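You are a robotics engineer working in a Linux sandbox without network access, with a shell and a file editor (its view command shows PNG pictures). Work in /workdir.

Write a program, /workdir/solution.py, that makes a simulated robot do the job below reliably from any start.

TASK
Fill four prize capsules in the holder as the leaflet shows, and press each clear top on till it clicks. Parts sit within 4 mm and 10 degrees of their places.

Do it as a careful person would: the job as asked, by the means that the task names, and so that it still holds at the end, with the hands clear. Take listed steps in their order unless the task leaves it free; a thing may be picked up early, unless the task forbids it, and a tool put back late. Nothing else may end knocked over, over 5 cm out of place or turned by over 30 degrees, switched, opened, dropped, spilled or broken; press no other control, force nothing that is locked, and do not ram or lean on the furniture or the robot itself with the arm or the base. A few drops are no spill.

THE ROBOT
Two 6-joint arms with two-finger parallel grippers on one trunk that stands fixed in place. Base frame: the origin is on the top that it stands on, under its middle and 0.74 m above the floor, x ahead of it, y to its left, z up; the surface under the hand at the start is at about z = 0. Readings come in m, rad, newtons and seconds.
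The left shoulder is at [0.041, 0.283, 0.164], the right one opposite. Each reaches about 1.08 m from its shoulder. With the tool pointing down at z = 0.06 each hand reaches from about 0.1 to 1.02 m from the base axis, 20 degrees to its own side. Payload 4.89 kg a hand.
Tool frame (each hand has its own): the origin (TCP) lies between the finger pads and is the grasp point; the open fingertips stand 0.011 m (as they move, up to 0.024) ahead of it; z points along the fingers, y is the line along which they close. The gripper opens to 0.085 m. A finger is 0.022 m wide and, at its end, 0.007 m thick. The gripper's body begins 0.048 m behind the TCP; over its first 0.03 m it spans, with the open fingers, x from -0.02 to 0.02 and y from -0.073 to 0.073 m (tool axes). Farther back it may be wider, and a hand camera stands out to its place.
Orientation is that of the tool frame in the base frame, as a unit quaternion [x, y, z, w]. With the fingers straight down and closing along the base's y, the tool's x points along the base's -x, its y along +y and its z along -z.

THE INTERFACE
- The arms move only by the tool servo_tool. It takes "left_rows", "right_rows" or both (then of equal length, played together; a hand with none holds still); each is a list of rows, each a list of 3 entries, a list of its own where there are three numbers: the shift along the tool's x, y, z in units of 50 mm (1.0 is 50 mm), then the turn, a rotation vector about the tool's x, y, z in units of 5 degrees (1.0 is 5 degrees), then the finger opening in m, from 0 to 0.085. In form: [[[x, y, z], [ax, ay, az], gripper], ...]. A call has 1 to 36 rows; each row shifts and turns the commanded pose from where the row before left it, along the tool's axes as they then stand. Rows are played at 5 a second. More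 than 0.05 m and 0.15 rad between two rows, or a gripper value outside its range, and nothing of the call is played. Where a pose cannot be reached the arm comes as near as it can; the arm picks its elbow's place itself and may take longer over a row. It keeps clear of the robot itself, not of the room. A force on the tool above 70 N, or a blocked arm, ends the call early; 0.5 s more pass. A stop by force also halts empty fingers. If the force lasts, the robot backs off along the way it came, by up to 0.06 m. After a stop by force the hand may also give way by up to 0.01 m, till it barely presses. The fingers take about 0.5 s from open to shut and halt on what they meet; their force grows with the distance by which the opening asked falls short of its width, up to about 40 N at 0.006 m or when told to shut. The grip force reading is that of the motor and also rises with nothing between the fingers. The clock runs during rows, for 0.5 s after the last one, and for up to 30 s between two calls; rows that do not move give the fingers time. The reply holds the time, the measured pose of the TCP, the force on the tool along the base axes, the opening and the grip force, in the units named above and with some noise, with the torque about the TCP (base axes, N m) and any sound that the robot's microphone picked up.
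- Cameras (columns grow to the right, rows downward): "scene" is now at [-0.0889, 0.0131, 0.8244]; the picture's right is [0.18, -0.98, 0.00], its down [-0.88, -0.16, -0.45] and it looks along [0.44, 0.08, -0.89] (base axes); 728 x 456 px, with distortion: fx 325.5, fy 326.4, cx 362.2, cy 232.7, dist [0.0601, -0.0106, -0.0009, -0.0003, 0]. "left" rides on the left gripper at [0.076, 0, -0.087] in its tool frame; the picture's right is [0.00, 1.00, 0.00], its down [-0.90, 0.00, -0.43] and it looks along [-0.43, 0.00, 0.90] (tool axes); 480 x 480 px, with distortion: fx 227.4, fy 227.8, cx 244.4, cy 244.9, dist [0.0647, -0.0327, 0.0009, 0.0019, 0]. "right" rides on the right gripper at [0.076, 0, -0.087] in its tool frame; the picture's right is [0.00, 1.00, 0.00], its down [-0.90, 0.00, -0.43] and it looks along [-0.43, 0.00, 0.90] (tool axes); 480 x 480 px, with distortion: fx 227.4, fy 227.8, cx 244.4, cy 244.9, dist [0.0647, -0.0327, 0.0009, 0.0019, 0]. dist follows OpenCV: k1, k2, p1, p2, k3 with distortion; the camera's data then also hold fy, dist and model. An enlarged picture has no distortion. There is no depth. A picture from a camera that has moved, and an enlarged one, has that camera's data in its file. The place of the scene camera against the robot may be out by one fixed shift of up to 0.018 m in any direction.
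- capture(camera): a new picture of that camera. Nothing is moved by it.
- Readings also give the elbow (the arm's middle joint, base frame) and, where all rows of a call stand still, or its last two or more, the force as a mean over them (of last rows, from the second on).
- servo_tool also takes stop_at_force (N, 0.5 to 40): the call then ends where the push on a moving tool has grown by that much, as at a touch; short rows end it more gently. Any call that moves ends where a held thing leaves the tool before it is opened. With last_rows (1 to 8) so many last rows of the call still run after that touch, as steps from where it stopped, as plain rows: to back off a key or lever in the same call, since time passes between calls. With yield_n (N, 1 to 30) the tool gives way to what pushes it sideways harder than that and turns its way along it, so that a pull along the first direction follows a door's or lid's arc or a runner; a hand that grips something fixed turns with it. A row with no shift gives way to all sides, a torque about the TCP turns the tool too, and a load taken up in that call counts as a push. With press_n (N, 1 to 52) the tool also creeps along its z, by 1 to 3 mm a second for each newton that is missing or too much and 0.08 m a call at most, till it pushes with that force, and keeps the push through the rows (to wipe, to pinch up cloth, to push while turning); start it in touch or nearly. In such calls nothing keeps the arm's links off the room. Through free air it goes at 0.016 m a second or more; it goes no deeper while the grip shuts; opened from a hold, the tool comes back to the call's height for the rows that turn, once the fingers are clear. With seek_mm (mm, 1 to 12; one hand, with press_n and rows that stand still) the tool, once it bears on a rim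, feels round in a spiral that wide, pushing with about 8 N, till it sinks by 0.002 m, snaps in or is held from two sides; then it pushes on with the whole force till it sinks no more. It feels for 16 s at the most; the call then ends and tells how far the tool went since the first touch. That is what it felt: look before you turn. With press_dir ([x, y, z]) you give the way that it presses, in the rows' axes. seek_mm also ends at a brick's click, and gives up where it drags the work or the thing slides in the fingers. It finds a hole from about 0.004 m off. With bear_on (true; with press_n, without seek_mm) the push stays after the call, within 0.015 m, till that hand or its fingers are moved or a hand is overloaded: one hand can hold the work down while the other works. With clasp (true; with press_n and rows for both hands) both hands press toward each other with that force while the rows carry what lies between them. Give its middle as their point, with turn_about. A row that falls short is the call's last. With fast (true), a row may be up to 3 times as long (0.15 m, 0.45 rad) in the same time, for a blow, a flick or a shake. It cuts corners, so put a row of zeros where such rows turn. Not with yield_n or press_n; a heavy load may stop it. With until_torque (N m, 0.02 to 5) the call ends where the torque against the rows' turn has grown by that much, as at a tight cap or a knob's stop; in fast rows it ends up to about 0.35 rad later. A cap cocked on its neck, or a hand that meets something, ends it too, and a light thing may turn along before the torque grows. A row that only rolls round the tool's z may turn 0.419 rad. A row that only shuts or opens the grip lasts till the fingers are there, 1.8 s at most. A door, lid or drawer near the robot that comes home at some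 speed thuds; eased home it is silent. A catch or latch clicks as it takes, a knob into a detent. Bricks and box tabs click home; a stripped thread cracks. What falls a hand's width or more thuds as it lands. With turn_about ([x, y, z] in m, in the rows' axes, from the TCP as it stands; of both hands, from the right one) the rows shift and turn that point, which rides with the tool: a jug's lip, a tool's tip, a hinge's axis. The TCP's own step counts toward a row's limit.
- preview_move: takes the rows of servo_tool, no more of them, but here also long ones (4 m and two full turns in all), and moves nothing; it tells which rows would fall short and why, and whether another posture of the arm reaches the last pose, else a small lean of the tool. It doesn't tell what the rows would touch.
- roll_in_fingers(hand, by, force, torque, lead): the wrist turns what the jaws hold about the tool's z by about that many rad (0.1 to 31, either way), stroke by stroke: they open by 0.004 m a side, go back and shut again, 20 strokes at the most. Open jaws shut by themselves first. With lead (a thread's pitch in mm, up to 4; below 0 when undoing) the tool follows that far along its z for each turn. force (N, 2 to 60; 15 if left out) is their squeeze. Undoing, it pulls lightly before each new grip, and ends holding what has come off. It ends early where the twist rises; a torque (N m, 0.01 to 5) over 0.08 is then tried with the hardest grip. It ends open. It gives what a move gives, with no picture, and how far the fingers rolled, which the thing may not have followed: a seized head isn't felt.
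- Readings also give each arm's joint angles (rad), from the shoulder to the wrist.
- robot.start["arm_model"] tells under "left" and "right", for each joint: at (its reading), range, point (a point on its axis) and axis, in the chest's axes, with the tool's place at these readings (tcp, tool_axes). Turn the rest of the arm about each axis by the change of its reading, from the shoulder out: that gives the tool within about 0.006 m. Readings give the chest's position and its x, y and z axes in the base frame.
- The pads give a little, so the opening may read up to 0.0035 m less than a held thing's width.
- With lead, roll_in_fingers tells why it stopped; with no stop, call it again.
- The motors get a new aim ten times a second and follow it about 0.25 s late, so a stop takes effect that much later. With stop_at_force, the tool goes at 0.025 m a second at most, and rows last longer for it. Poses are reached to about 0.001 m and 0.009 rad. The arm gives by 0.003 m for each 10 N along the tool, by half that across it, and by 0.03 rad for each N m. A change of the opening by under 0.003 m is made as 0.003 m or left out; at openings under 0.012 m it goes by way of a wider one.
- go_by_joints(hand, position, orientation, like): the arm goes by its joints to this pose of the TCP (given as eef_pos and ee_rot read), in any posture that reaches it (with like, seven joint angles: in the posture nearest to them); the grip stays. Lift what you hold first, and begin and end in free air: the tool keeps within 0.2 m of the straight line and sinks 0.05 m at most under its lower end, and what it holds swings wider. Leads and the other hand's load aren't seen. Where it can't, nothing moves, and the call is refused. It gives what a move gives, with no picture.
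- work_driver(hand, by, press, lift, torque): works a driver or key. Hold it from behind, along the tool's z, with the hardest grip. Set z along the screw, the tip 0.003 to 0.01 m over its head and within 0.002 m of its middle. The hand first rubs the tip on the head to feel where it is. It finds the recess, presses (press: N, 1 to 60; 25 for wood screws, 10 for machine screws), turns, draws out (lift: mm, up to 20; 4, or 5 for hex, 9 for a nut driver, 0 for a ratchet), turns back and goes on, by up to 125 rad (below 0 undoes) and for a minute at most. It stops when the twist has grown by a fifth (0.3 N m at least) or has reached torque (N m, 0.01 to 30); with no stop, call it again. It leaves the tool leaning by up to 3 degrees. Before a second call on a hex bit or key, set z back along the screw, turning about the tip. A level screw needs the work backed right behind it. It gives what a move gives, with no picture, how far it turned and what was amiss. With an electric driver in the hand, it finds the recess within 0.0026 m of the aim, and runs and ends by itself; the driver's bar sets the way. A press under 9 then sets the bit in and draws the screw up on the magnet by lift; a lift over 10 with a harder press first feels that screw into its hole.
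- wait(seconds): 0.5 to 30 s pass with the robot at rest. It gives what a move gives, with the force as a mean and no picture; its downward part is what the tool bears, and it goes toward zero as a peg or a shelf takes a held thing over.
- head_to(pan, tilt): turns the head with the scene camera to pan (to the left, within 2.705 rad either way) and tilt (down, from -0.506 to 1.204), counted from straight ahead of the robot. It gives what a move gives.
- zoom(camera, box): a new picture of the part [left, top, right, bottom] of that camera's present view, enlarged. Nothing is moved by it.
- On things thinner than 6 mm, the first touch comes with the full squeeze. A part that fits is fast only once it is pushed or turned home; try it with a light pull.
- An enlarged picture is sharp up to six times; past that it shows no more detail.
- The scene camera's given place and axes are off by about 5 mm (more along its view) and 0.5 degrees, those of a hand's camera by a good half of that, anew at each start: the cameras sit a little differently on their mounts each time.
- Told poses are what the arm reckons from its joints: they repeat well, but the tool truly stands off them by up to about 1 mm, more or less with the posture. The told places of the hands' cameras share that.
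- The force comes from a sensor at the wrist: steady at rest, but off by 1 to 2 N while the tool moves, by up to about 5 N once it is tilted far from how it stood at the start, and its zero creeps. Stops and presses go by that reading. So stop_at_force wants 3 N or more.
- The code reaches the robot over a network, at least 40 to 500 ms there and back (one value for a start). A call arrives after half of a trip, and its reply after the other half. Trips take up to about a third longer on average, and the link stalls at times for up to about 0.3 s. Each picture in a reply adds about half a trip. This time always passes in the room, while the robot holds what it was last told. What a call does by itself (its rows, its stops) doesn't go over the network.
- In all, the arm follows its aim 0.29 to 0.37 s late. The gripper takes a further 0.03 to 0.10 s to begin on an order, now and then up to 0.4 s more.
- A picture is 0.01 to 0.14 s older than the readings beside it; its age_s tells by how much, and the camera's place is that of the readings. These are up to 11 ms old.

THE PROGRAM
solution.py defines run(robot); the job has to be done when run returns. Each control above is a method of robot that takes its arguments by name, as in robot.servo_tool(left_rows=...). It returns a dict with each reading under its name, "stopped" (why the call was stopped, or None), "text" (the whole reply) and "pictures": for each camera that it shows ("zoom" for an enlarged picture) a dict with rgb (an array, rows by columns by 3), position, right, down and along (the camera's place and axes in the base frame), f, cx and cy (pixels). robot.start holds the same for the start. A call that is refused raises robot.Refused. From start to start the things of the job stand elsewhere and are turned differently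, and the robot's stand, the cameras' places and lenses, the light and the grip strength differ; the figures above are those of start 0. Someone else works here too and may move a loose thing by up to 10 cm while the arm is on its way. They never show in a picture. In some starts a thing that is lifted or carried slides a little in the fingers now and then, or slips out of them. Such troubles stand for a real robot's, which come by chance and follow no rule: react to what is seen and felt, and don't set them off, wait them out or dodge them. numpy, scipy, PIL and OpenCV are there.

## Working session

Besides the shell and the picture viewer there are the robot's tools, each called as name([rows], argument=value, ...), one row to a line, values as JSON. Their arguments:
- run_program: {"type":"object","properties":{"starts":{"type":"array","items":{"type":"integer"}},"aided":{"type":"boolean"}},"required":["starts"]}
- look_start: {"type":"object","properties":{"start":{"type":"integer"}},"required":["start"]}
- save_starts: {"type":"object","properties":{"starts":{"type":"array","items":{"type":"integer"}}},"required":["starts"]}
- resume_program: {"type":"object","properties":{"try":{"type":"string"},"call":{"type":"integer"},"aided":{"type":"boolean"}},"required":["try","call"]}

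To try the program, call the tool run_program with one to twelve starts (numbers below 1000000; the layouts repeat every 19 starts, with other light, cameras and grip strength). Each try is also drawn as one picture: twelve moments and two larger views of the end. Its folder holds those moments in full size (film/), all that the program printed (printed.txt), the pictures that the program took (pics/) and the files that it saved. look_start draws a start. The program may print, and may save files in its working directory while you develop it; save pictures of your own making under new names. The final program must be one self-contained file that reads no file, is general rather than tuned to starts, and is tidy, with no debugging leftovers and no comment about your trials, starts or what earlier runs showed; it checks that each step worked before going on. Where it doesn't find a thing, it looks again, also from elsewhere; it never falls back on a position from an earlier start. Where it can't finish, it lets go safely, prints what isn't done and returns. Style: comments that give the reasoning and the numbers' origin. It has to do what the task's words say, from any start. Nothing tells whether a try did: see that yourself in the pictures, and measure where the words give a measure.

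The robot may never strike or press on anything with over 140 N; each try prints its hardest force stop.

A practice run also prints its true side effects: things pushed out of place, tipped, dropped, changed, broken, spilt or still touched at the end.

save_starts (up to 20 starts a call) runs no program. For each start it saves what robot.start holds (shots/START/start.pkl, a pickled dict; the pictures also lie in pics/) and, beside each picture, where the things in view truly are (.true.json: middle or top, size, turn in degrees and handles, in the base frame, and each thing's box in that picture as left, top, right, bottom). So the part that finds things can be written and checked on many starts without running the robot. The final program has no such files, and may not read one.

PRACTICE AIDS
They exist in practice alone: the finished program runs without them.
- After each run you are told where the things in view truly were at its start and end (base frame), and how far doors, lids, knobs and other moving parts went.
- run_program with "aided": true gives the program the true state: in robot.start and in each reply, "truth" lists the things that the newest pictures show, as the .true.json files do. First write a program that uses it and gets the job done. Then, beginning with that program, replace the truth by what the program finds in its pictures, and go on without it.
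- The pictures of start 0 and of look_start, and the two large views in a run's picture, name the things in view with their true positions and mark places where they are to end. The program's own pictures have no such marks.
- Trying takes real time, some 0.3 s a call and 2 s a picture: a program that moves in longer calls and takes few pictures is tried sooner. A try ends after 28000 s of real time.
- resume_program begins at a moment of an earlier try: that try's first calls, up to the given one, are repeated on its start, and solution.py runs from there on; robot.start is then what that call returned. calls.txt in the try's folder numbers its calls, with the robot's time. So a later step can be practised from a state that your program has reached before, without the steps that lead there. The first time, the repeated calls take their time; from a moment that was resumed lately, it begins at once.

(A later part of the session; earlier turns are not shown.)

```bash
cd /workdir && cat dev/e_job.py
```

```text
# ------------------------------------------------------------------ the job

YAWS = np.radians(np.arange(-270, 271, 10))
HOVER = 0.05        # this far short of a grip the part is in the middle of the camera's view
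CARRY = 0.042       # the height of a carried part's foot: just over the cups in the holder
LIP = PLATE_TOP + CUP_HEIGHT

# The end is the hand's (yaw, pitch) when it lets go; with no yaw the part goes to the table.
Plan = collections.namedtuple('Plan', 'cost hand grip end')


def in_sight(slant, distance):
    """The point of the tool frame at that distance from the camera and that angle to the fingers."""
    return CAMERA_PLACE + distance * np.array([-np.sin(slant), 0.0, np.cos(slant)])


def open_for(thing):
    """An opening that leaves about 6 mm on each side."""
    return thing.model.width + 0.013


def off_middle(thing, closing):
    """How far along that closing line the thing's middle lies from halfway between the pads."""
    extent = thing.model.points @ (closing @ thing.axes)
    return -(extent.max() + extent.min()) / 2


def grip_pose(thing, floor, reach, yaw, pitch):
    """The pose whose fingertips go past the thing's waist by that reach, if the floor allows.

    A leaning finger dips a corner; the thing is then taken nearer to that corner.
    """
    waist = thing.place + thing.model.waist * thing.axes[:, 2]
    height, dip, level = waist[2] - floor - 0.0018, abs(np.sin(pitch)), np.cos(pitch)
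    corner = min(0.011, (height - 0.001 * level) / (dip + 1e-9))
    reach = min(reach, (height - corner * dip) / level)
    return pose_with(np.array([np.sign(pitch) * (corner - 0.011), off_middle(thing, heading(yaw + np.pi / 2)),
                               fingertip(thing.model.width) - reach]), waist, yaw, pitch)


def square_yaws(kind, axes):
    """The hand's yaws at which the pads sit square on a part with these axes."""
    if kind not in PRIZES:
        return YAWS
    # The heart is narrowest along its axis and across its slanting sides.
    angles = {'heart': (90, 42, 138, 0), 'die': (0, 90)}.get(kind, (18, 54, 90, 126, 162))
    yaws = yaw_of(axes) + np.radians(angles)
    if abs(axes[2, 2]) < 0.5:       # on edge: closing along its face, so that it can be rolled flat
        yaws = np.arctan2(axes[1, 2:], axes[0, 2:])
    yaws = (yaws + np.pi * np.arange(-3, 3)[:, None]).ravel()
    return yaws[abs(yaws) < 4.8]


class Job:
    """The leaflet's steps.  Only one arm is out at a time, and the other one parked."""

    def __init__(self, robot):
        self.robot, self.table = robot, Table(robot)
        self.hand = self.table.hands[0]
        self.misses = []        # things that were not there when looked at from close by
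        self.scene = None       # where the part in work was last known to be
        self.cups = {}          # how far each cup stands from the middle of its ring

    def use(self, hand):
        if hand is not self.hand:
            self.hand.park()
            self.hand = hand
        return hand

    # -------------------------------------------------------------- looking about

    def view_pose(self, point, slant, distance, gap, yaw=None, pitch=0.0):
        """A free pose with that point in plain sight, as near to that yaw and pitch as can be."""
        hand = self.hand
        poses = np.array([pose_with(in_sight(slant, distance), point, each, lean)
                          for each in YAWS for lean in pitch + np.array([0, 0.2, -0.2, 0.4, -0.4])])
        cost = (hand.choice(poses, gap) + abs(poses[:, 3] - (hand.pose[3] if yaw is None else yaw))
                + 4 * abs(poses[:, 4] - pitch))
        rays = np.linspace(point, poses[:, :3] + tool_axes(poses) @ CAMERA_PLACE, 15, axis=1)
        cost += 6 * (np.minimum(to_mast(rays), self.table.to_fixtures(rays))[:, 3:].min(1) < 0.02)
        if np.isinf(cost.min()):
            raise Trouble(f'the {hand.name} hand cannot look at {np.round(point, 2)}')
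        return poses[cost.argmin()]

    def views_from(self, poses):
        views = []
        for pose in poses:
            with contextlib.suppress(Trouble):      # the other views make up for one
                self.hand.travel(pose() if callable(pose) else pose, gap=0.085)
                views.append(self.hand.look())
        return views

    def survey(self, turn=0.0):
        """Whole pictures of the table, from four poses of each hand that keep over the leaflet."""
        views = []
        for hand in sorted(self.table.hands, key=lambda hand: hand is not self.hand):
            self.use(hand)
            poses = np.array([[0.3, 0.4, 0.24, turn, 0.45], [0.47, 0.38, 0.27, turn, 0.2],
                              [0.44, 0.1, 0.27, turn, 0.2], [0.24, 0.14, 0.24, turn, 0.45]])
            seen = self.views_from(poses * [1, hand.side, 1, hand.side, 1])
            if not seen:
                raise Trouble(f'the {hand.name} hand cannot get over the table')
            if hand.grey is None:
                hand.grey = np.median([view.rgb[:FINGER_ROW] for view in seen], (0, 1, 2))
            views += seen
        return views

    def look_over(self, point, yaw=None):
        """A whole picture of the 15 cm round a point."""
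        self.hand.travel(self.view_pose(np.r_[point[:2], 0.0], 0.12, 0.27, 0.085, yaw), gap=0.085)
        return self.hand.look()

    def comb(self):
        """Pictures from lower down and from other sides than those of the survey."""
        views = []
        for hand in sorted(self.table.hands, key=lambda hand: hand is not self.hand):
            self.use(hand)
            for x, y in ((0.2, 0.5), (0.45, 0.45), (0.4, 0.15), (0.15, 0.25), (0.0, 0.18), (0.12, 0.03)):
                with contextlib.suppress(Trouble):
                    views.append(self.look_over([x, hand.side * y], -hand.side * 1.2))
        return views

    def calibrate(self):
        """Looks at the empty holder from four sides, to place it and to correct the camera."""
        hand, middle = self.hand, on_holder(self.table.holder, PLATE_TOP * UP)
        for turn in (0.0, 0.5):
            views = []
            for yaw, slant, pitch in ((-2.0, 0.1, 0.0), (-0.7, 0.22, 0.3), (0.6, 0.1, 0.0), (1.9, 0.22, 0.2)):
                with contextlib.suppress(Trouble):
                    hand.travel(self.view_pose(middle, slant, 0.2, 0.085, hand.side * (yaw + turn), pitch))
                    views.append(hand.look(middle, 0.1))
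            if len(views) >= 3:
                holder, mount, share = fit_holder(views, self.table.holder)
                if share > 0.7:
                    hand.holder, hand.mount, self.table.holder = holder, mount, holder
                    return
        raise Trouble(f'the {hand.name} camera cannot be calibrated on the holder')

    def prepare(self):
        table, views = self.table, []
        for hand in table.hands:
            # The hands start over the leaflet: first up, then out to the sides.
            hand.play(np.r_[hand.place[:2], 0.36, 0.0, 0.0], hand.parking)
        for turn in (0.0, -0.5, 0.5):
            views += self.survey(turn)
            chart = Chart(views, table)
            table.holder = chart.holder()
            table.leaflet = None if table.holder is None else chart.leaflet(table.holder)
            if table.leaflet is not None:
                break
        else:
            raise Trouble('the holder and the leaflet are not both to be seen')
        for hand in sorted(table.hands, key=lambda hand: hand is not self.hand):
            self.use(hand)
            self.calibrate()
        table.note([view.use_mount(view.hand.mount) for view in views])

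    def find(self, kind, colour):
        """The likeliest thing of that kind, and of the tops the nearest to that ring."""
        ring = ring_middle(self.table.holder, colour)

        def belief(thing):
            doubts = sum(miss.kind == kind and length(miss.place - thing.place) < 0.02 for miss in self.misses)
            return min(thing.score, 0.8) * 0.6 ** doubts
        for search, least in ((None, 0.45), (self.survey, 0.3), (self.comb, 0.0)):
            if search:
                self.table.note(search())
            things = [thing for thing in self.table.loose if thing.kind == kind and belief(thing) > least]
            if things:
                thing = max(things, key=lambda thing: belief(thing) - 0.3 * length(thing.place - ring))
                self.scene = thing.place
                return thing
        raise Trouble(f'no {kind} is to be seen')

    def inspect(self, thing):
        """Measures a loose thing from where the hand is."""
        table, kind = self.table, thing.kind
        view = self.hand.look(thing.place, thing.model.radius + 0.018)
        sight = measure(view, kind, thing.place, table.floor_under(kind, thing.place))
        if sight.quality < 0.45:
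            table.loose.remove(thing)
            self.misses.append(thing)
            raise Trouble(f'the {kind} is not where it was seen')
        if kind in ('star', 'flower') and sight.axes[2, 2] > 0.9:
            turn = None if table.ring_at(sight.place) else loop_side(view, kind, sight)
            change = yaw_of(thing.axes) - yaw_of(sight.axes)
            if turn is None and thing.keyed and length(sight.place - thing.place) < 0.005:
                turn = change - wrapped(change, thing.model.period)
            thing.keyed = turn is not None
            sight = sight._replace(axes=sight.axes @ about_z(turn or 0.0))
        thing.place, thing.axes, thing.score = sight.place, sight.axes, 1.0
        table.loose = [other for other in table.loose
                       if other is thing or length((other.place - thing.place)[:2]) > 0.015]
        return view

    # -------------------------------------------------------------- moving parts

    def grips(self, hand, thing, yaws, pitches, reach):
        """Poses for gripping a thing, and what each costs."""
        floor = thing.place[2] - thing.model.depth(thing.axes)
        poses = np.array([grip_pose(thing, floor, reach, yaw, pitch) for yaw in yaws for pitch in pitches])
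        cost = sum(hand.choice(backed(poses, back), open_for(thing), thing) for back in (0, HOVER)) / 2
        # Changing arms takes time, and an arm works best on its own side.
        return poses, (cost + 0.3 * abs(poses[:, 3] - hand.pose[3]) + (hand is not self.hand)
                       + 12 * max(0.0, -hand.side * thing.place[1] - 0.05))

    def goal(self, hand, kind, colour):
        """Where the part's middle is let go over that ring.

        Open fingers don't fit into a cup: they hold a prize by its upper 6 mm and stop
        1.5 mm over the lip, from where it settles on the cup's floor.
        """
        half = MODELS[kind].depth(np.eye(3))
        height = LIP + 0.0075 - half if kind in PRIZES else half + (TOP_SEAT if kind == 'top' else PLATE_TOP)
        shift = self.cups[colour] if kind == 'top' else 0.0
        return np.r_[ring_middle(hand.holder, colour)[:2] + shift, height]

    def direct_plan(self, hand, thing, colour):
        """An upright grip that takes the thing straight to its place."""
        kind, model = thing.kind, thing.model
        reach = 0.006 - model.depth(np.eye(3)) if kind in PRIZES else 0.0095
        grips, cost = self.grips(hand, thing, square_yaws(kind, thing.axes), [0.0], reach)
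        yaws = square_yaws(kind, about_z(hand.holder[2]))
        tcp = self.goal(hand, kind, colour) + (grips[0, 2] - thing.place[2] + 0.002) * UP
        turns = yaws - grips[:, 3:4]
        cost = cost[:, None] + 0.2 * abs(turns) + hand.choice(
            np.array([np.r_[tcp, yaw, 0.0] for yaw in yaws]), open_for(thing), thing)
        if kind in PRIZES:
            miss = turns + yaw_of(thing.axes) - hand.holder[2]
            cost[abs(wrapped(miss, 2 * np.pi if thing.keyed else model.period)) > 0.01] = np.inf
        first, last = np.unravel_index(cost.argmin(), cost.shape)
        return Plan(cost.min(), hand, grips[first], (yaws[last], 0.0))

    def aside_plan(self, hand, thing):
        """A grip, leaning if need be, to set the thing down in the open, rolled over if it is tumbled."""
        square = square_yaws(thing.kind, thing.axes)
        reach = 0.004 if thing.kind in PRIZES else 0.0095
        plans = []
        for yaws, extra in ((square, 0.0), (YAWS, 2.0)):
            grips, cost = self.grips(hand, thing, yaws, np.arange(-0.8, 0.81, 0.2), reach)
            cost = cost + extra + 4 * abs(grips[:, 4])
            plans.append(Plan(cost.min() + 8, hand, grips[cost.argmin()], (None, grips[cost.argmin(), 4])))
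        if thing.axes[2, 2] < 0.5 and thing.place[2] - thing.model.depth(thing.axes) < 0.001:
            # Gripped at one lean and let go at the other, it turns by 75 degrees and tips the rest.
            for first, last in ((0.75, -0.55), (-0.55, 0.75)):
                grips, cost = self.grips(hand, thing, square, [first], 0.001)
                ends = tool_axes(np.column_stack([grips[:, :4], np.full(len(grips), last)]))
                rises = np.einsum('nj,nij,i->n', ends[:, 2], tool_axes(grips), thing.axes[:, 2])
                cost[rises < thing.axes[2, 2] + 0.5] = np.inf
                plans.append(Plan(cost.min(), hand, grips[cost.argmin()], (None, last)))
        return min(plans, key=lambda plan: plan.cost)

    def approach(self, thing, colour):
        """Plans and looks by turns, till the hand hovers over the grip that it is going to take."""
        start = self.hand.pose
        for looks in range(7):
            plans = [self.aside_plan(hand, thing) for hand in self.table.hands]
            if colour and thing.axes[2, 2] > 0.9:
                plans += [self.direct_plan(hand, thing, colour) for hand in self.table.hands]
            plan = min(plans, key=lambda plan: plan.cost)
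            if np.isinf(plan.cost):
                return None
            hand, hover = plan.hand, backed(plan.grip, HOVER)
            if looks in (1, 2) and not thing.keyed and thing.axes[2, 2] > 0.9:
                # The prize hides its own loop: look down on it from another side.
                hand, hover = self.hand, self.view_pose(thing.place, 0.2, 0.15, open_for(thing),
                                                        start[3] + (1.5 if looks == 1 else -1.5))
            elif looks and hand is self.hand and length((hand.pose - hover) / [0.01, 0.01, 0.01, 0.25, 0.1]) < 1:
                return plan
            self.use(hand).travel(hover, gap=open_for(thing))
            self.inspect(thing)
        raise Trouble(f'the {thing.kind} does not look the same twice')

    def pick(self, thing, grip):
        hand, model = self.hand, thing.model
        hand.play(backed(grip, 0.036))
        if hand.land(grip) > 0.003:
            hand.failed.append(grip)
            raise Trouble(f'the fingers met something on their way to the {thing.kind}')
        hand.set_gap(model.width - 0.004)
        if not hand.holds() or not -0.004 < hand.gap - model.width < 0.008:
            raise Trouble(f'the fingers missed the {thing.kind}')
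        rise = max(0.015, CARRY - (thing.place[2] - model.depth(thing.axes)))
        self.table.loose.remove(thing)
        thing.place, thing.axes = (thing.place - hand.place) @ hand.axes, hand.axes.T @ thing.axes
        thing.place[1] = off_middle(thing, np.array([0.0, 1.0, 0.0]))     # closing has centred it
        hand.load = thing
        lifts = np.array([raised(backed(hand.pose, back), rise - back * np.cos(grip[4])) for back in (0, 0.025, 0.05)])
        hand.play(raised(hand.pose, 0.006), lifts[(hand.room(lifts, hand.gap) > 0).argmax()], step=0.012)
        self.check_load()

    def check_load(self):
        """Makes sure that the part is still held, and measures how."""
        hand, thing = self.hand, self.hand.load
        place, axes = hand.place + hand.axes @ thing.place, hand.axes @ thing.axes
        if not hand.holds():
            raise Trouble(f'the {thing.kind} slipped out of the fingers')
        sight = measure_held(hand.look(place, thing.model.radius + 0.012), thing.kind, place, axes, hand.axes)
        if sight.quality > 0.45:
            thing.place, thing.axes = (sight.place - hand.place) @ hand.axes, hand.axes.T @ sight.axes

    def put(self, pose):
        """Lowers the load to that pose, or till it touches.  Returns how far short it ended."""
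        self.hand.play(raised(pose, max(0.009, self.hand.place[2] - pose[2] - 0.005)), step=0.01)
        short = self.hand.land(pose)
        if not self.hand.holds():
            raise Trouble(f'the {self.hand.load.kind} slipped out of the fingers')
        return short

    def let_go(self):
        hand, thing = self.hand, self.hand.load
        thing.place, thing.axes, hand.load = hand.place + hand.axes @ thing.place, hand.axes @ thing.axes, None
        # It comes to rest on whichever side is nearest to lying flat.
        side = abs(thing.axes[2]).argmax()
        down = thing.axes[:, side] * np.sign(thing.axes[2, side])
        thing.axes = Rotation.align_vectors([UP], [down])[0].as_matrix() @ thing.axes
        thing.place[2] = self.table.floor_under(thing.kind, thing.place) + thing.model.depth(thing.axes)
        self.table.loose.append(thing)
        self.scene = thing.place
        hand.set_gap(hand.gap + (0.008 if thing.kind in PRIZES else 0.012))
        hand.withdraw(0.025 if hand.place[2] > 0.055 and thing.kind in PRIZES else HOVER)

    def set_aside(self, pitch):
        """Sets the load down at that lean, on an open spot from where it can be taken in any way."""
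        hand, thing, table = self.hand, self.hand.load, self.table
        spots = GRID[::14, ::14].reshape(-1, 3)
        spots = spots[(table.to_things(spots) > 0.065) & (table.to_fixtures(spots) > 0.06) & (spots[:, 0] > 0.1)]
        far = length(spots[:, :2] - hand.place[:2]) + length(spots[:, :2] - table.holder[:2])
        hand.load = None
        choices = []
        for spot, distance in sorted(zip(spots, far), key=lambda entry: entry[1])[:80]:
            blocked = hand.room(np.array([np.r_[spot[:2], 0.025, yaw, 0.0] for yaw in YAWS[9:45:2]]), 0.064) < 0
            poses = np.array([pose_with(thing.place, spot, yaw, pitch) for yaw in YAWS])
            axes = tool_axes(poses)
            lowest = fingertip(hand.gap) * np.cos(pitch) + 0.011 * abs(np.sin(pitch))
            poses[:, 2] = max(poses[0, 2] + thing.model.depth(axes[0] @ thing.axes) - 0.001, lowest + 0.001)
            cost = (hand.choice(poses, open_for(thing)) + hand.choice(backed(poses, HOVER), open_for(thing))
                    + hand.choice(raised(poses, CARRY), hand.gap) + 0.3 * abs(YAWS - hand.pose[3]))
            if thing.kind in PRIZES:
                cost += 0.6 * abs(wrapped(np.array([yaw_of(each @ thing.axes) for each in axes]) - table.holder[2]))
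            choices.append((cost.min() + 8 * blocked.mean() + 8 * distance, poses[cost.argmin()]))
        hand.load = thing
        cost, pose = min(choices, key=lambda entry: entry[0], default=(np.inf, None))
        if np.isinf(cost):
            raise Trouble(f'there is no room to set the {thing.kind} down')
        hand.travel(raised(pose, CARRY))
        self.put(pose)
        self.let_go()

    def set_in(self, colour, yaw):
        """Puts the load in its place on that ring.  Returns False if it is held too crookedly."""
        hand, thing = self.hand, self.hand.load
        goal = self.goal(hand, thing.kind, colour)
        hand.travel(pose_with(thing.place, np.r_[goal[:2], CARRY + thing.model.depth(np.eye(3))], yaw))
        self.check_load()
        if (hand.axes @ thing.axes)[2, 2] < np.cos(0.2):
            return False
        if thing.kind in PRIZES:
            yaw += wrapped(hand.holder[2] - yaw_of(hand.axes @ thing.axes), thing.model.period)
            pose = pose_with(thing.place, goal, yaw)
            pose[2] = LIP + 0.0008 + fingertip(hand.gap)
            self.put(pose)
        else:
            # Aimed a little too deep, it ends in touch even if it has slid in the fingers.
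            self.put(pose_with(thing.place, goal - 0.0015 * UP, yaw))
        self.let_go()
        return True

    def bring(self, thing, colour=None):
        """Moves a thing to that ring, or to a better place on the table where that cannot be done at once."""
        plan = self.approach(thing, colour)
        if plan is None:
            others = [other for other in self.table.loose if other is not thing
                      and length(other.place - thing.place) < 0.09 and not self.table.ring_at(other.place)]
            if not colour or not others:
                raise Trouble(f'there is no way to grip the {thing.kind}')
            self.bring(min(others, key=lambda other: length(other.place - thing.place)))
            return
        self.pick(thing, plan.grip)
        yaw, pitch = plan.end
        if yaw is None or not self.set_in(colour, yaw):
            self.set_aside(pitch)

    # -------------------------------------------------------------- the leaflet's steps
    # Each does what comes next for its part, and returns True once the result is checked.

    def cup_offset(self, view, colour):
        """How far the cup stands from the middle of its ring, or None if none stands upright there."""
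        middle = ring_middle(self.hand.holder, colour) + CUP_HEIGHT / 2 * UP
        sight = fit_round(view, colour, middle, np.eye(3), 0.003 * np.eye(3)[:2], 0.03 * np.eye(3)[:2], (24, 12, 5, 3))
        return (sight.place - middle)[:2] if sight.quality > 0.5 and sight.axes[2, 2] > np.cos(0.1) else None

    def seat_cup(self, colour):
        cup = self.find(colour, colour)
        if self.table.ring_at(cup.place) == colour:
            self.hand.travel(self.view_pose(cup.place, 0.3, 0.15, self.hand.gap))
            offset = self.cup_offset(self.hand.look(cup.place, 0.036), colour)
            if offset is not None and length(offset) < 0.002:
                self.table.loose.remove(cup)
                self.table.built[colour], self.cups[colour] = LIP, offset
                self.table.placed.add(colour)
                return True
        self.bring(cup, colour)
        return False

    def nudge(self, middle, offset, turn):
        """Drags a prize in its cup by bearing on it with the shut fingertips.

        They have 2 mm of play each way inside the lip.  The hand turns about its own axis,
        which swings the prize's offset round as well; the stroke allows for that.
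        """
        hand, spin = self.hand, about_z(turn)[:2, :2]
        stroke = -2 * np.linalg.solve(np.eye(2) + spin, spin @ offset)
        stroke *= min(1.0, 0.004 / length(stroke))
        starts = np.array([np.r_[middle[:2] - stroke / 2, LIP + 0.008 + fingertip(0), yaw, 0.0] for yaw in YAWS])
        cost = (hand.choice(starts, 0.0) + hand.choice(starts + [0, 0, 0, turn, 0], 0.0)
                + abs(YAWS - hand.pose[3]))
        start = starts[cost.argmin()]
        hand.travel(start, gap=0.0)
        if hand.land(np.r_[start[:2], middle[2] + 0.0015 + fingertip(0), start[3:]]) < 0.003:
            hand.play(still=3, press_n=4)
            hand.play(hand.pose + np.r_[stroke, 0.0, turn, 0.0], step=0.002, press_n=4)
        hand.play(np.r_[hand.pose[:2], start[2], hand.pose[3:]], step=0.01)

    def fill_cup(self, kind):
        colour = PRIZES[kind]
        prize = self.find(kind, colour)
        if self.table.ring_at(prize.place) != colour:
            self.bring(prize, colour)
            return False
        hand = self.hand
        ring = ring_middle(hand.holder, colour)
        for strokes in range(10):
            # From straight above, the ceiling lights would glare on the prize's face.
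            hand.travel(self.view_pose(ring + 0.012 * UP, 0.25, 0.15, 0.0), gap=0.0)
            cup = self.cup_offset(self.inspect(prize), colour)
            if cup is not None:
                self.cups[colour] = cup
            offset = (prize.place - ring)[:2]
            turn = wrapped(hand.holder[2] - yaw_of(prize.axes), prize.model.period)
            if prize.axes[2, 2] < 0.9:
                raise Trouble(f'the {kind} lies tumbled in its cup')
            # Allowed are 4 mm and 10 degrees; the rest is kept for errors of measurement.
            leeway = 1.0 if strokes < 4 else 1.6
            if length(offset) < 0.0015 * leeway and abs(turn) < np.radians(4) * leeway:
                self.table.loose.remove(prize)
                self.table.placed.add(kind)
                return True
            self.nudge(np.r_[ring[:2], prize.post()[2]], offset, turn)
        raise Trouble(f'the {kind} will not stay in the middle of its cup')

    def close_capsule(self, colour):
        top, clicks = self.find('top', colour), self.table.clicks
        if self.table.ring_at(top.place) != colour:
            self.bring(top, colour)
            if self.table.ring_at(top.place) != colour:
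                return False
        hand = self.hand
        apex = self.goal(hand, 'top', colour) + TOP_HEIGHT / 2 * UP
        poses = np.array([np.r_[apex + (0.012 + fingertip(0)) * UP, yaw, 0.0] for yaw in YAWS])
        above = poses[(hand.choice(poses, 0.0) + abs(YAWS - hand.pose[3])).argmin()]
        hand.travel(above, gap=0.0)
        hand.land(raised(above, -0.013))
        # A top that has caught on the cup's lip stands some 4 mm too high.
        if hand.place[2] - fingertip(0) < apex[2] + 0.002:
            for force in (15, 30, 42, 52):
                if self.table.clicks == clicks:
                    hand.play(still=7, press_n=force)
        hand.play(raised(above, 0.02), step=0.01)
        if self.table.clicks == clicks:
            self.bring(top, colour)
            return False
        self.table.loose.remove(top)
        self.table.built[colour] = apex[2]
        return True

    def recover(self):
        """Lets go of what is held, gets clear, and looks what has become of the things near by."""
        hand = self.hand
        if hand.load is not None and hand.holds():
            with contextlib.suppress(Trouble):
                self.set_aside(hand.pose[4])
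        if hand.load is not None and hand.holds():
            hand.land(raised(hand.pose, -hand.place[2]))
            self.let_go()
        if hand.load is not None:
            self.scene, hand.load = hand.place, None
        if hand.opening > 0.01 and hand.place[2] < 0.05:
            hand.set_gap(min(0.085, hand.gap + 0.012))
        if hand.place[2] < 0.07:
            hand.withdraw(0.04)
        with contextlib.suppress(Trouble):
            self.table.note([self.look_over(self.scene)])

    def persist(self, step, part):
        """Repeats a step till it is done, recovering from what goes wrong on the way."""
        for _ in range(14):
            try:
                if step(part):
                    return
            except (Trouble, self.robot.Refused) as trouble:
                print(f'{part}: {trouble}')
                self.recover()
        raise Trouble('it did not work in 14 attempts')


def run(robot):
    job = Job(robot)
    steps = ([(job.seat_cup, colour, f'the {colour} cup on its ring') for colour in RINGS]
             + [(job.fill_cup, kind, f'the {kind} in the {colour} cup') for kind, colour in PRIZES.items()]
             + [(job.close_capsule, colour, f'a top clicked on the {colour} cup') for colour in RINGS])
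    try:
        job.prepare()
        while steps:
            job.persist(*steps[0][:2])
            steps.pop(0)
        print('All four capsules are filled and closed.')
    except (Trouble, robot.Refused) as trouble:
        print(f'Stopped: {trouble}.  Not done: {"; ".join(words for _, _, words in steps)}.')
    with contextlib.suppress(Trouble, robot.Refused):
        job.hand.park()
```

```bash
cd /workdir && cat dev/b2_parts.py dev/d_survey.py
```

```text
# ------------------------------------------------------------------ the parts
# A part's frame lies in its middle, z up.  In its place a prize's x is that of the holder:
# the heart's cleft, the looped point of star and flower and a three of the die face that way.

Sight = collections.namedtuple('Sight', 'place axes quality')


def slab(outline):
    """A prize as four layers of its outline: 15 mm thick, with bevelled faces."""
    return np.array([scale * outline + height * UP for scale, height in
                     ((0.87, -0.0075), (1.0, -0.0055), (1.0, 0.0055), (0.87, 0.0075))])


def five_fold(*corners):
    """An outline from the corners (degrees, radius) of one of its five points."""
    return np.array([radius * heading(np.radians(72 * k + angle)) for k in range(5) for angle, radius in corners])


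def heart_outline():
    """The usual heart curve, 23 mm wide."""
    t = np.arange(24) * np.pi / 12
    ahead = 13 * np.cos(t) - 5 * np.cos(2 * t) - 2 * np.cos(3 * t) - np.cos(4 * t) + 2.5
    return 0.00073 * np.column_stack([ahead, 16 * np.sin(t) ** 3, 0 * t])


def die_pips():
    """Each pip as (normal of its face, outline): five on top, twos and threes round about."""
    pips = [((0, 0, 1), (a, b, 0)) for a, b in ((0, 0), (1, 1), (1, -1), (-1, 1), (-1, -1))]
    pips += [((s, 0, 0), (0, -a, a)) for s in (1, -1) for a in (-1, 0, 1)]
    pips += [((0, s, 0), (a, 0, a)) for s in (1, -1) for a in (-1, 1)]
    circle = 0.0011 * heading(np.arange(8) * np.pi / 4)
    return [(np.array(normal), 0.009 * np.array(normal) + 0.0045 * np.array(spot)
             + np.roll(circle, np.flatnonzero(normal)[0] + 1, axis=1)) for normal, spot in pips]


def on_edge(outline):
    """The ways in which a slab can stand on the long sides of its outline's hull."""
    hull = outline[cv2.convexHull(outline[:, :2].astype(np.float32), returnPoints=False)[:, 0]]
    sides = np.roll(hull, -1, axis=0) - hull
    longest = sides[np.argsort(-length(sides))[:3]]
    return [np.array([side / length(side), -UP, np.cross(UP, side / length(side))]) for side in longest]


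class Model:
    """A kind of part.

    It looks alike after a turn by period, can lie tumbled in those ways, and has that width
    between the fingers at the height of its waist.  Round parts have outlines to fit edges to.
    """

    def __init__(self, points, period, tumbled, width, waist, outlines=()):
        self.points, self.period, self.tumbled = points, period, tumbled
        self.width, self.waist, self.outlines = width, waist, outlines
        self.radius = length(points[..., :2]).max()

    def depth(self, axes):
        """How far it reaches below its middle when turned so."""
        return -(self.points @ axes[2]).min()


def build_models():
    over = np.diag([1.0, -1.0, -1.0])
    bowl = turned_body((0.014, 0), (0.0195, 0.005), (0.0232, 0.011), (CUP_RADIUS, 0.018),
                       (CUP_RADIUS, 0.022), (0.0222, CUP_HEIGHT)) - CUP_HEIGHT / 2 * UP
    lip = turned_body((LIP_INSIDE, CUP_HEIGHT / 2))
    dome = turned_body((TOP_RADIUS, 0), *[(TOP_RADIUS * np.cos(a), 0.004 + 0.023 * np.sin(a))
                                          for a in np.linspace(0, np.pi / 2, 10)]) - TOP_HEIGHT / 2 * UP
    cube = 0.009 * np.array(list(itertools.product((-1, 1), repeat=3)))
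    models = dict.fromkeys(RINGS, Model(bowl, 0, [over], 2 * CUP_RADIUS, 0.006, (bowl, lip)))
    models['top'] = Model(dome, 0, [over], 2 * TOP_RADIUS, -0.0095, (dome,))
    models['die'] = Model(cube, np.pi / 2, [turn for turn in Rotation.create_group('O').as_matrix()
                                            if turn[2, 2] < 0.5], 0.018, 0.0)
    models['heart'] = Model(slab(heart_outline()), 2 * np.pi, on_edge(heart_outline()), 0.021, 0.0)
    for name, outline in (('star', five_fold((0, 0.012), (36, 0.0057))),
                          ('flower', five_fold((-12.5, 0.0102), (0, 0.0115), (12.5, 0.0102), (36, 0.0067)))):
        models[name] = Model(slab(outline), 2 * np.pi / 5, on_edge(outline)[:1], 0.021, 0.0)
    return models


MODELS, PIPS = build_models(), die_pips()


def yaw_of(axes):
    return np.arctan2(axes[1, 0], axes[0, 0])


def tint(image, first, second):
    return np.log((image[..., first] + 0.03) / (image[..., second] + 0.03))


def evidence(image, kind, scale):
    """From 0 to 1: how much each pixel speaks for that kind of part; scale is pixels to the metre."""
    if kind == 'top':
        # The table seen through a top is about 2.5 % richer in green against red.
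        # It fills under a third of the picture, so the middle of the rest is the table's own tint.
        soft = blurred(image, max(1.0, 0.0004 * scale))
        green, grey = tint(soft, 1, 0), ramp(saturation(soft), 0.16, 0.1) * ramp(soft.mean(2), 0.1, 0.2)
        return grey * ramp(green - np.percentile(green[grey >= grey.mean()], 40), 0.003, 0.022)
    if kind == 'die':
        # Pips are far darker than the white within 2 mm, whichever way one goes; shadows are not.
        light, reach = image.min(2), int(0.002 * scale)
        offsets = np.stack(np.mgrid[-reach:reach + 1, -reach:reach + 1], -1)
        lines = [((abs(offsets @ way) < 0.7) & (length(offsets) <= reach)).astype(np.uint8) for way in WAYS[:30:3]]
        white = np.min([cv2.morphologyEx(light, cv2.MORPH_CLOSE, line) for line in lines], 0)
        return ramp(light / (white + 0.01), 0.75, 0.45) * ramp(white, 0.06, 0.12)
    return likeness(image, kind)


def painted(view, kind, place, axes, shrink, walls):
    """How surely the part (of the die: its pips) would show in each pixel of the shrunk picture.

    That is 1 for what faces up, and the value of walls for the rest.
    """
    mask = np.zeros([int(side * shrink) for side in view.rgb.shape[:2]], np.float32)

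    def corners(points):
        return (((view.pixels(place + points @ axes.T) + 0.5) * shrink - 0.5) * 16).round().astype(np.int32)
    if kind == 'die':
        toward = (view.place - place) @ axes
        for normal, outline in PIPS:
            if normal @ toward > 0.009 + 0.12 * length(toward):
                cv2.fillPoly(mask, [corners(outline)], 1.0 if normal @ axes[2] > 0.6 else walls, shift=4)
    elif kind in PRIZES:
        layers = MODELS[kind].points
        following = np.roll(layers, -1, axis=1)
        facets = np.stack([layers[:-1], following[:-1], following[1:], layers[1:]], 2).reshape(-1, 4, 3)
        normals = np.cross(facets[:, 2] - facets[:, 0], facets[:, 3] - facets[:, 1])
        rises = np.r_[-axes[2, 2], axes[2, 2], normals @ axes[2] / length(normals)]
        polygons = [*corners(layers[[0, -1]]), *corners(facets)]
        for index in np.argsort(rises):
            cv2.fillPoly(mask, [polygons[index]], np.interp(rises[index], (0.3, 0.8), (walls, 1.0)), shift=4)
    else:
        cv2.fillConvexPoly(mask, cv2.convexHull(corners(MODELS[kind].points[::3])), 1.0, shift=4)
    return mask


class Matcher:
    """Lays a part's silhouette over the evidence for it in an enlargement.

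    Evidence within the silhouette votes for a pose, and evidence that is lacking there against it.
    In or over a cup a prize's walls take on the cup's colour, so their lack counts for little.
    """

    SHRINK = 0.5

    def __init__(self, view, kind, near, by_cup):
        self.view, self.kind, self.near, self.walls = view, kind, near, 0.15 if by_cup else 1.0
        image = cv2.resize(view.image(), None, fx=self.SHRINK, fy=self.SHRINK, interpolation=cv2.INTER_AREA)
        self.scale = view.scale(near) * self.SHRINK
        self.shown = evidence(image, kind, self.scale).astype(np.float32)

    def mask(self, place, axes):
        return painted(self.view, self.kind, place, axes, self.SHRINK, self.walls)

    def votes(self, place, axes):
        mask = self.mask(place, axes)
        return float(((mask + (mask > 0)) * self.shown).sum() - mask.sum())

    def rated(self, place, axes):
        """A sight whose quality is the overlap over the union, within 4 mm of the silhouette."""
        mask = self.mask(place, axes)
        size = 2 * int((0.007 if self.kind == 'die' else 0.004) * self.scale) + 1
        around = cv2.dilate(mask, cv2.getStructuringElement(cv2.MORPH_ELLIPSE, (size, size))) > 0
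        union = self.shown[around].sum() + (mask * (1 - self.shown)).sum()
        return Sight(place, axes, self.shown[mask > 0].sum() / (union + 1))

    def slid(self, axes, floor):
        """The best place on that floor for the part turned so, as (votes, place, axes)."""
        place = np.r_[self.near[:2], floor + MODELS[self.kind].depth(axes)]
        mask = self.mask(place, axes)
        left, top, width, height = cv2.boundingRect((mask > 0).astype(np.uint8))
        if not width:
            return -np.inf, place, axes
        mask = mask[top:top + height, left:left + width]
        _, votes, _, corner = cv2.minMaxLoc(cv2.matchTemplate(self.shown, mask + (mask > 0), cv2.TM_CCORR))
        pixel = self.view.pixels(place) + (np.array(corner) - [left, top]) / self.SHRINK
        return votes - mask.sum(), self.view.on_level(pixel, place[2]), axes

    def refined(self, place, axes, shifts, spins, doubt=0.0):
        """Betters the pose along those shifts and turns, as (votes, place, axes).

        Each of them must win that many votes to be made in full.
        """
        def moved(steps):
            return (place + steps[:len(shifts)] @ shifts,
                    cv2.Rodrigues(steps[len(shifts):] @ spins)[0] @ axes)
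        count = len(shifts) + len(spins)
        best = minimize(lambda steps: doubt * abs(steps).sum() - self.votes(*moved(steps)), np.zeros(count),
                        method='Nelder-Mead', options=dict(
                            initial_simplex=np.vstack([np.zeros(count), np.eye(count)]) - 0.25,
                            xatol=0.05, fatol=2.0, maxfev=60 * count))
        return (-best.fun, *moved(best.x))

    def lying(self, rests, floor):
        """The best pose on that floor among those ways of lying, at any yaw."""
        period = MODELS[self.kind].period
        found = []
        for rest in rests:
            span = period if rest[2, 2] > 0.9 or self.kind == 'die' or not period else 2 * np.pi
            found.append(max((self.slid(about_z(yaw) @ rest, floor) for yaw in np.arange(0, span + 1e-6, 0.13)),
                             key=lambda entry: entry[0]))
        found.sort(key=lambda entry: -entry[0])
        found = [self.refined(place, axes, 0.001 * np.eye(3)[:2], 0.08 * UP[None]) for _, place, axes in found[:4]]
        return self.rated(*max(found, key=lambda entry: entry[0])[1:])


def fit_round(view, kind, place, axes, shifts, spins, reaches=(8, 4, 3)):
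    """Betters a cup's or top's pose by its edges; shifts and spins say how far it may be off."""
    def moved(values):
        return place + values[:len(shifts)] @ shifts, cv2.Rodrigues(values[len(shifts):] @ spins)[0] @ axes

    def project(values, points):
        new_place, new_axes = moved(values)
        return view.pixels(new_place + points @ new_axes.T)
    image, sign = np.sqrt(blurred(view.image(), 1.2)), 0     # the root evens out light and shade
    if kind == 'top':
        image, sign = image.mean(2), -1     # its very edge shines, so the light drops just outside
    count = len(shifts) + len(spins)
    values, share = fit_outlines([(image, sign, points, project) for points in MODELS[kind].outlines],
                                 np.zeros(count), np.ones(count), reaches)
    return Sight(*moved(values), share)


def loop_side(view, kind, sight):
    """The turn from the sight's x to the point that bears the gold loop, or None if it is hidden."""
    image = view.image()
    hue = cv2.cvtColor(image, cv2.COLOR_RGB2HSV)[..., 0]
    gold = (ramp(hue, 34, 39) * ramp(hue, 80, 70) * ramp(saturation(image), 0.15, 0.3)).astype(np.float32)
    turns = np.arange(5) * 2 * np.pi / 5
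    # The loop stands out by about 1.4 mm at half height.
    spots = np.array(list(itertools.product(MODELS[kind].radius + np.array([0.0003, 0.0007, 0.0011]),
                                            (-0.0005, 0, 0.0005), (-0.002, 0, 0.002))))
    points = np.array([sight.place + spots @ (sight.axes @ about_z(turn)).T for turn in turns])
    seen = sampled(gold, view.pixels(points)).mean(1)
    return turns[seen.argmax()] if seen.max() > 0.08 + 2 * np.sort(seen)[-2] else None


def eye_side_up(view, sight):
    """The flower's sight, turned over if need be so that its one white middle is on the z side."""
    toward = np.sign((view.place - sight.place) @ sight.axes[:, 2])
    points = sight.place + turned_body((0.0015, 0.008 * toward)) @ sight.axes.T
    white = np.median(saturation(sampled(view.image(), view.pixels(points)[None]))) < 0.3
    return sight if white == (toward > 0) else sight._replace(axes=sight.axes * [1, -1, -1])


def measure(view, kind, near, floor):
    """The pose of a part that lies on that floor somewhere in an enlargement."""
    matcher, model = Matcher(view, kind, near, floor > PLATE_TOP), MODELS[kind]
    upright = matcher.lying([about_z(k * np.pi / 2) for k in range(4 if kind == 'die' else 1)], floor)
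    sights = [upright, matcher.lying(model.tumbled, floor)]
    if kind not in PRIZES:
        fits = [fit_round(view, kind, sight.place, sight.axes, 0.003 * np.eye(3)[:2], NONE) for sight in sights]
        sights = [fit._replace(quality=(fit.quality + sight.quality) / 2) for fit, sight in zip(fits, sights)]
    # Parts mostly lie upright, so a tumbled pose has to fit clearly better.
    sight = sights[int(sights[1].quality > sights[0].quality + 0.03)]
    return eye_side_up(view, sight) if kind == 'flower' else sight


def measure_held(view, kind, place, axes, tool):
    """The pose of a held part that was expected there.  The pads let it slide and swing between them."""
    slides = tool.T[[0, 2]]
    if kind in PRIZES:
        matcher = Matcher(view, kind, place, True)
        fit = matcher.refined(place, axes, 0.002 * tool.T, 0.12 * tool.T[1:], 0.04 * matcher.mask(place, axes).sum())
        return matcher.rated(*fit[1:])
    return fit_round(view, kind, place, axes, np.vstack([0.003 * slides, 0.001 * tool.T[1]]),
                     0.1 * tool.T[1:2], (24, 12, 5, 3))


# ------------------------------------------------------------------ the survey

CELL = 0.0015
GRID = np.stack(np.meshgrid(np.arange(-0.12, 0.62, CELL), np.arange(-0.62, 0.62, CELL), 0.0,
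                            indexing='ij'), -1)[:, :, 0]
FINGER_ROW = 275        # the open fingers fill a hand camera's picture below this row


def whiteness(image):
    """Paper is warmer in colour than the grey table, though not always brighter."""
    return (ramp(tint(image, 0, 2), 0.01, 0.06) * ramp(saturation(image), 0.3, 0.2)
            * ramp(image.mean(2), 0.2, 0.35))


def paleness(image):
    """The die is brighter than the 45 mm of table round it, or warmer, and mostly both."""
    around = cv2.medianBlur((image * 160).clip(0, 255).astype(np.uint8), 31) / 160
    ratio = (image + 0.03) / (around + 0.03)
    return (ramp(np.log(ratio.mean(2)) / 0.15 + np.log(ratio[..., 0] / ratio[..., 2]) / 0.08, 0.2, 1.0)
            * ramp(saturation(image), 0.25, 0.15) * ramp(saturation(around), 0.25, 0.15))


def glassiness(image):
    """About 1 higher on a clear top than on the table round it."""
    return (tint(image, 1, 0).clip(-0.02, 0.04) / 0.022 * ramp(saturation(image), 0.16, 0.1)
            * ramp(image.mean(2), 0.15, 0.3))


def ring_mean(values, inner, outer):
    reach = int(outer / CELL) + 1
    radius = CELL * np.hypot(*np.mgrid[-reach:reach + 1, -reach:reach + 1])
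    ring = ((radius >= inner) & (radius < outer)).astype(np.float32)
    return cv2.filter2D(values.astype(np.float32), -1, ring / ring.sum())


def peaks(score, least):
    """The best places of a map, as (score, point)."""
    cells = np.argwhere((score > least) & (score == cv2.dilate(score, np.ones((25, 25)))))
    return sorted(((score[i, j], GRID[i, j]) for i, j in cells), key=lambda peak: -peak[0])[:8]


class Chart:
    """Whole pictures laid flat at half the height of the parts, and merged."""

    LEVEL = GRID + 0.011 * UP

    def __init__(self, views, table):
        self.images, self.weights = [], []
        for view in views:
            pixels = view.pixels(self.LEVEL)
            rays = np.linspace(self.LEVEL[::4, ::4], view.place, 24)[:-3]
            hidden = table.to_screens(rays.reshape(1, -1, 3), view).reshape(rays.shape[:-1]).min(0) < 0.005
            seen = (view.inside(pixels) & (pixels[..., 1] < FINGER_ROW)
                    & (cv2.resize(hidden.astype(np.uint8), GRID.shape[1::-1]) == 0))
            self.images.append(sampled(view.image(), pixels))
            # Steep views count most, since they smear a part's height least over the table.
            self.weights.append(seen * (view.place[2] / length(GRID - view.place)) ** 4)
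        self.known = ramp(sum(self.weights), 0.03, 0.1)

    def merged(self, feature, *arguments):
        total = sum(feature(image, *arguments) * weight for image, weight in zip(self.images, self.weights))
        return self.known * total / (sum(self.weights) + 1e-6)

    def spots(self, kind):
        """How much each cell looks like the middle of such a part: a full disc with nothing round it."""
        if kind == 'die':       # what is hidden may be white too, as the leaflet is
            values = self.merged(paleness)
            return ring_mean(values, 0, 0.009) - ring_mean(values + 1 - self.known, 0.016, 0.022)
        values = self.merged(glassiness) if kind == 'top' else self.merged(likeness, kind)
        if kind in PRIZES:
            return ring_mean(values, 0, 0.009) - ring_mean(values, 0.016, 0.022)
        core, band = ring_mean(values, 0, 0.013), ring_mean(values, 0.013, 0.024)
        return band + np.minimum(core - band, 0.05) - ring_mean(values, 0.031, 0.038)

    def holder(self):
        """The four rings that best keep the holder's pattern, as [x, y, yaw], or None."""
        found = []
        for colour in RINGS:
            values = self.merged(likeness, colour)
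            score = ring_mean(values, 0.018, 0.027) - 0.6 * (ring_mean(values, 0, 0.012)
                                                             + ring_mean(values, 0.033, 0.037))
            found.append([complex(*point[:2]) for _, point in peaks(score, 0.3)])
        pattern = np.array([complex(*place) for place in RINGS.values()])
        best, least = None, 0.008
        for rings in map(np.array, itertools.product(*found)):
            middle = rings.mean()
            yaw = np.angle(((rings - middle) * pattern.conj()).sum())
            miss = abs(rings - middle - pattern * np.exp(1j * yaw)).max()
            if miss < least:
                best, least = np.array([middle.real, middle.imag, yaw]), miss
        return best

    def leaflet(self, holder):
        """The middle of the leaflet's foot, as [x, y, yaw], or None: paper beyond it, table before."""
        paper = (2 * self.merged(whiteness) - self.known) * (off_plate(holder, GRID) > 0.008)
        steps = CELL * np.stack(np.mgrid[-45:46, -165:166, 0:1], -1)[:, :, 0]
        found = []
        for yaw in np.arange(-0.25, 0.25, 0.01):
            beyond, aside, _ = np.moveaxis(steps @ about_z(yaw), -1, 0)
            sheet = (beyond > 0) & (beyond < 0.015) & (abs(aside) < LEAFLET_HALF)
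            pattern = 2.0 * sheet - ((abs(beyond) < 0.015) & (abs(aside) < LEAFLET_HALF + 0.025))
            score = cv2.filter2D(paper, -1, pattern / abs(pattern).sum()) * (GRID[..., 0] > holder[0])
            found.append((score.max(), *GRID[np.unravel_index(score.argmax(), score.shape)][:2], yaw))
        score, x, y, yaw = max(found)
        # The chart lies 11 mm above the foot, which draws it some 5 mm toward the cameras.
        return np.array([x + 0.005, y, yaw]) if score > 0.35 else None


def off_plate(holder, points):
    """The level distance from the holder's plate; below 0 over it."""
    return to_box((points[..., :2] - holder[:2]) @ about_z(holder[2])[:2, :2], 0.0, PLATE_HALF)


class Thing:
    """A part as last seen: in the base frame, or in the tool's frame while it is held."""

    def __init__(self, kind, place, score):
        self.kind, self.model, self.place, self.score = kind, MODELS[kind], place, score
        self.axes = np.eye(3)
        self.keyed = kind not in ('star', 'flower')     # whether its yaw is known beyond its period

    def post(self):
        """The upright cylinder that it takes up, as (place, radius, top)."""
        return self.place, self.model.radius + 0.001, self.place[2] + self.model.depth(-self.axes)


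class Table:
    """What is known of the table and of what stands on it."""

    def __init__(self, robot):
        self.holder = self.leaflet = None
        self.loose = []
        self.built = {}     # for each ring with a cup, the height of what stands on it
        self.placed = set()     # the cups and prizes that are in their places
        self.clicks = 0         # how many have been heard
        self.hands = [Hand(robot, name, self) for name in ('left', 'right')]

    def to_fixtures(self, points):
        """The distance to what bounds the work place.

        The leaflet leans back from its foot, and its prop reaches nearly to the wall.  Low
        things of other jobs stand along that wall, and from 0.55 m to either side.
        """
        if self.leaflet is None:
            return np.ones(points.shape[:-1])
        shifted = points - [*self.leaflet[:2], 0.0]
        local = shifted @ about_z(self.leaflet[2])
        face = np.array([-LEAFLET_HEIGHT, 0.0, LEAFLET_BACK]) / np.hypot(LEAFLET_HEIGHT, LEAFLET_BACK)
        leaflet = np.max([local @ face, abs(local[..., 1]) - LEAFLET_HALF, local[..., 2] - LEAFLET_HEIGHT], 0)
        return np.min([leaflet, LEAFLET_BACK - shifted[..., 0],
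                       np.maximum(0.09 - shifted[..., 0], points[..., 2] - 0.07),
                       np.maximum(0.53 - abs(points[..., 1] - self.holder[1]), points[..., 2] - 0.13)], 0)

    def posts(self, ignore=None):
        return ([thing.post() for thing in self.loose if thing is not ignore]
                + [(ring_middle(self.holder, colour), TOP_RADIUS, top) for colour, top in self.built.items()])

    def to_things(self, points, ignore=None):
        if self.holder is None:
            return points[..., 2] - 0.06
        rings = [(ring_middle(self.holder, colour), RING_OUTSIDE, RING_TOP) for colour in RINGS]
        return np.min([np.maximum(off_plate(self.holder, points), points[..., 2] - PLATE_TOP)]
                      + [to_post(points, *post) for post in rings + self.posts(ignore)], 0)

    def ring_at(self, place):
        """The colour of the ring that this place is over, or None."""
        return next((colour for colour in RINGS
                     if length((place - ring_middle(self.holder, colour))[:2]) < 0.014), None)

    def floor_under(self, kind, place):
        if self.ring_at(place) in self.built:
            return TOP_SEAT if kind == 'top' else PLATE_TOP + CUP_FLOOR
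        return PLATE_TOP if off_plate(self.holder, place) < 0 else 0.0

    def routes(self, start, goal):
        """Level routes for a load, the best first.  It is not carried over other things needlessly."""
        spots = [on_holder(self.holder, np.array([x, y, 0.0]))[:2]
                 for x, y in itertools.product((-0.125, 0, 0.125), repeat=2) if x or y]
        spots += [(start + goal) / 2 + 0.08 * way for way in WAYS[::15]]
        posts = self.posts()

        def cost(route):
            points = np.linspace(route[:-1], route[1:], 25)
            risk = 1 + 6 * ramp(off_plate(self.holder, points), 0.03, 0.0)
            for place, radius, _ in posts:
                risk += 6 * ramp(length(points - place[:2]) - radius, 0.035, 0.015)
            return length(np.diff(route, axis=0)) @ risk.mean(0) + 0.02 * len(route)
        return sorted((np.array([start, *via, goal]) for count in range(3)
                       for via in itertools.permutations(spots, count)), key=cost)[:30]

    def to_screens(self, points, view):
        """The distance to what can hide the table in that view: mast, leaflet and the arms."""
        spans = [to_mast(points), self.to_fixtures(points)]
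        for hand in self.hands:
            links, _ = arm_links(hand.side, (view.pose if hand is view.hand else hand.parking)[None])
            spans += [to_capsule(points, *links[name]) - 0.005 for name in ('base', 'shoulder', 'upper arm')]
        return np.min(spans, 0)

    def note(self, views):
        """Replaces the loose things in the area that these pictures show by those seen now."""
        chart = Chart(views, self)
        shown = ring_mean(chart.known, 0, 0.02)
        self.loose = [thing for thing in self.loose
                      if shown.flat[length(GRID[..., :2] - thing.place[:2]).argmin()] < 0.9]
        found = []
        for kind, model in MODELS.items():
            for score, point in [] if kind in self.placed else peaks(chart.spots(kind), 0.4):
                # The holder's own colours look somewhat like parts.
                if off_plate(self.holder, point) < 0:
                    score *= score - 0.15 if kind not in ('die', 'top') else 0.0
                score *= ramp(self.to_fixtures(point), 0.0, 0.012)
                height = self.floor_under(kind, point) + model.depth(np.eye(3))
                found.append(Thing(kind, point + height * UP, score))
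        for thing in sorted(found, key=lambda thing: -thing.score):
            if thing.score > 0.3 and all(length(thing.place[:2] - other.place[:2]) > other.post()[1]
                                         for other in self.loose):
                self.loose.append(thing)
```

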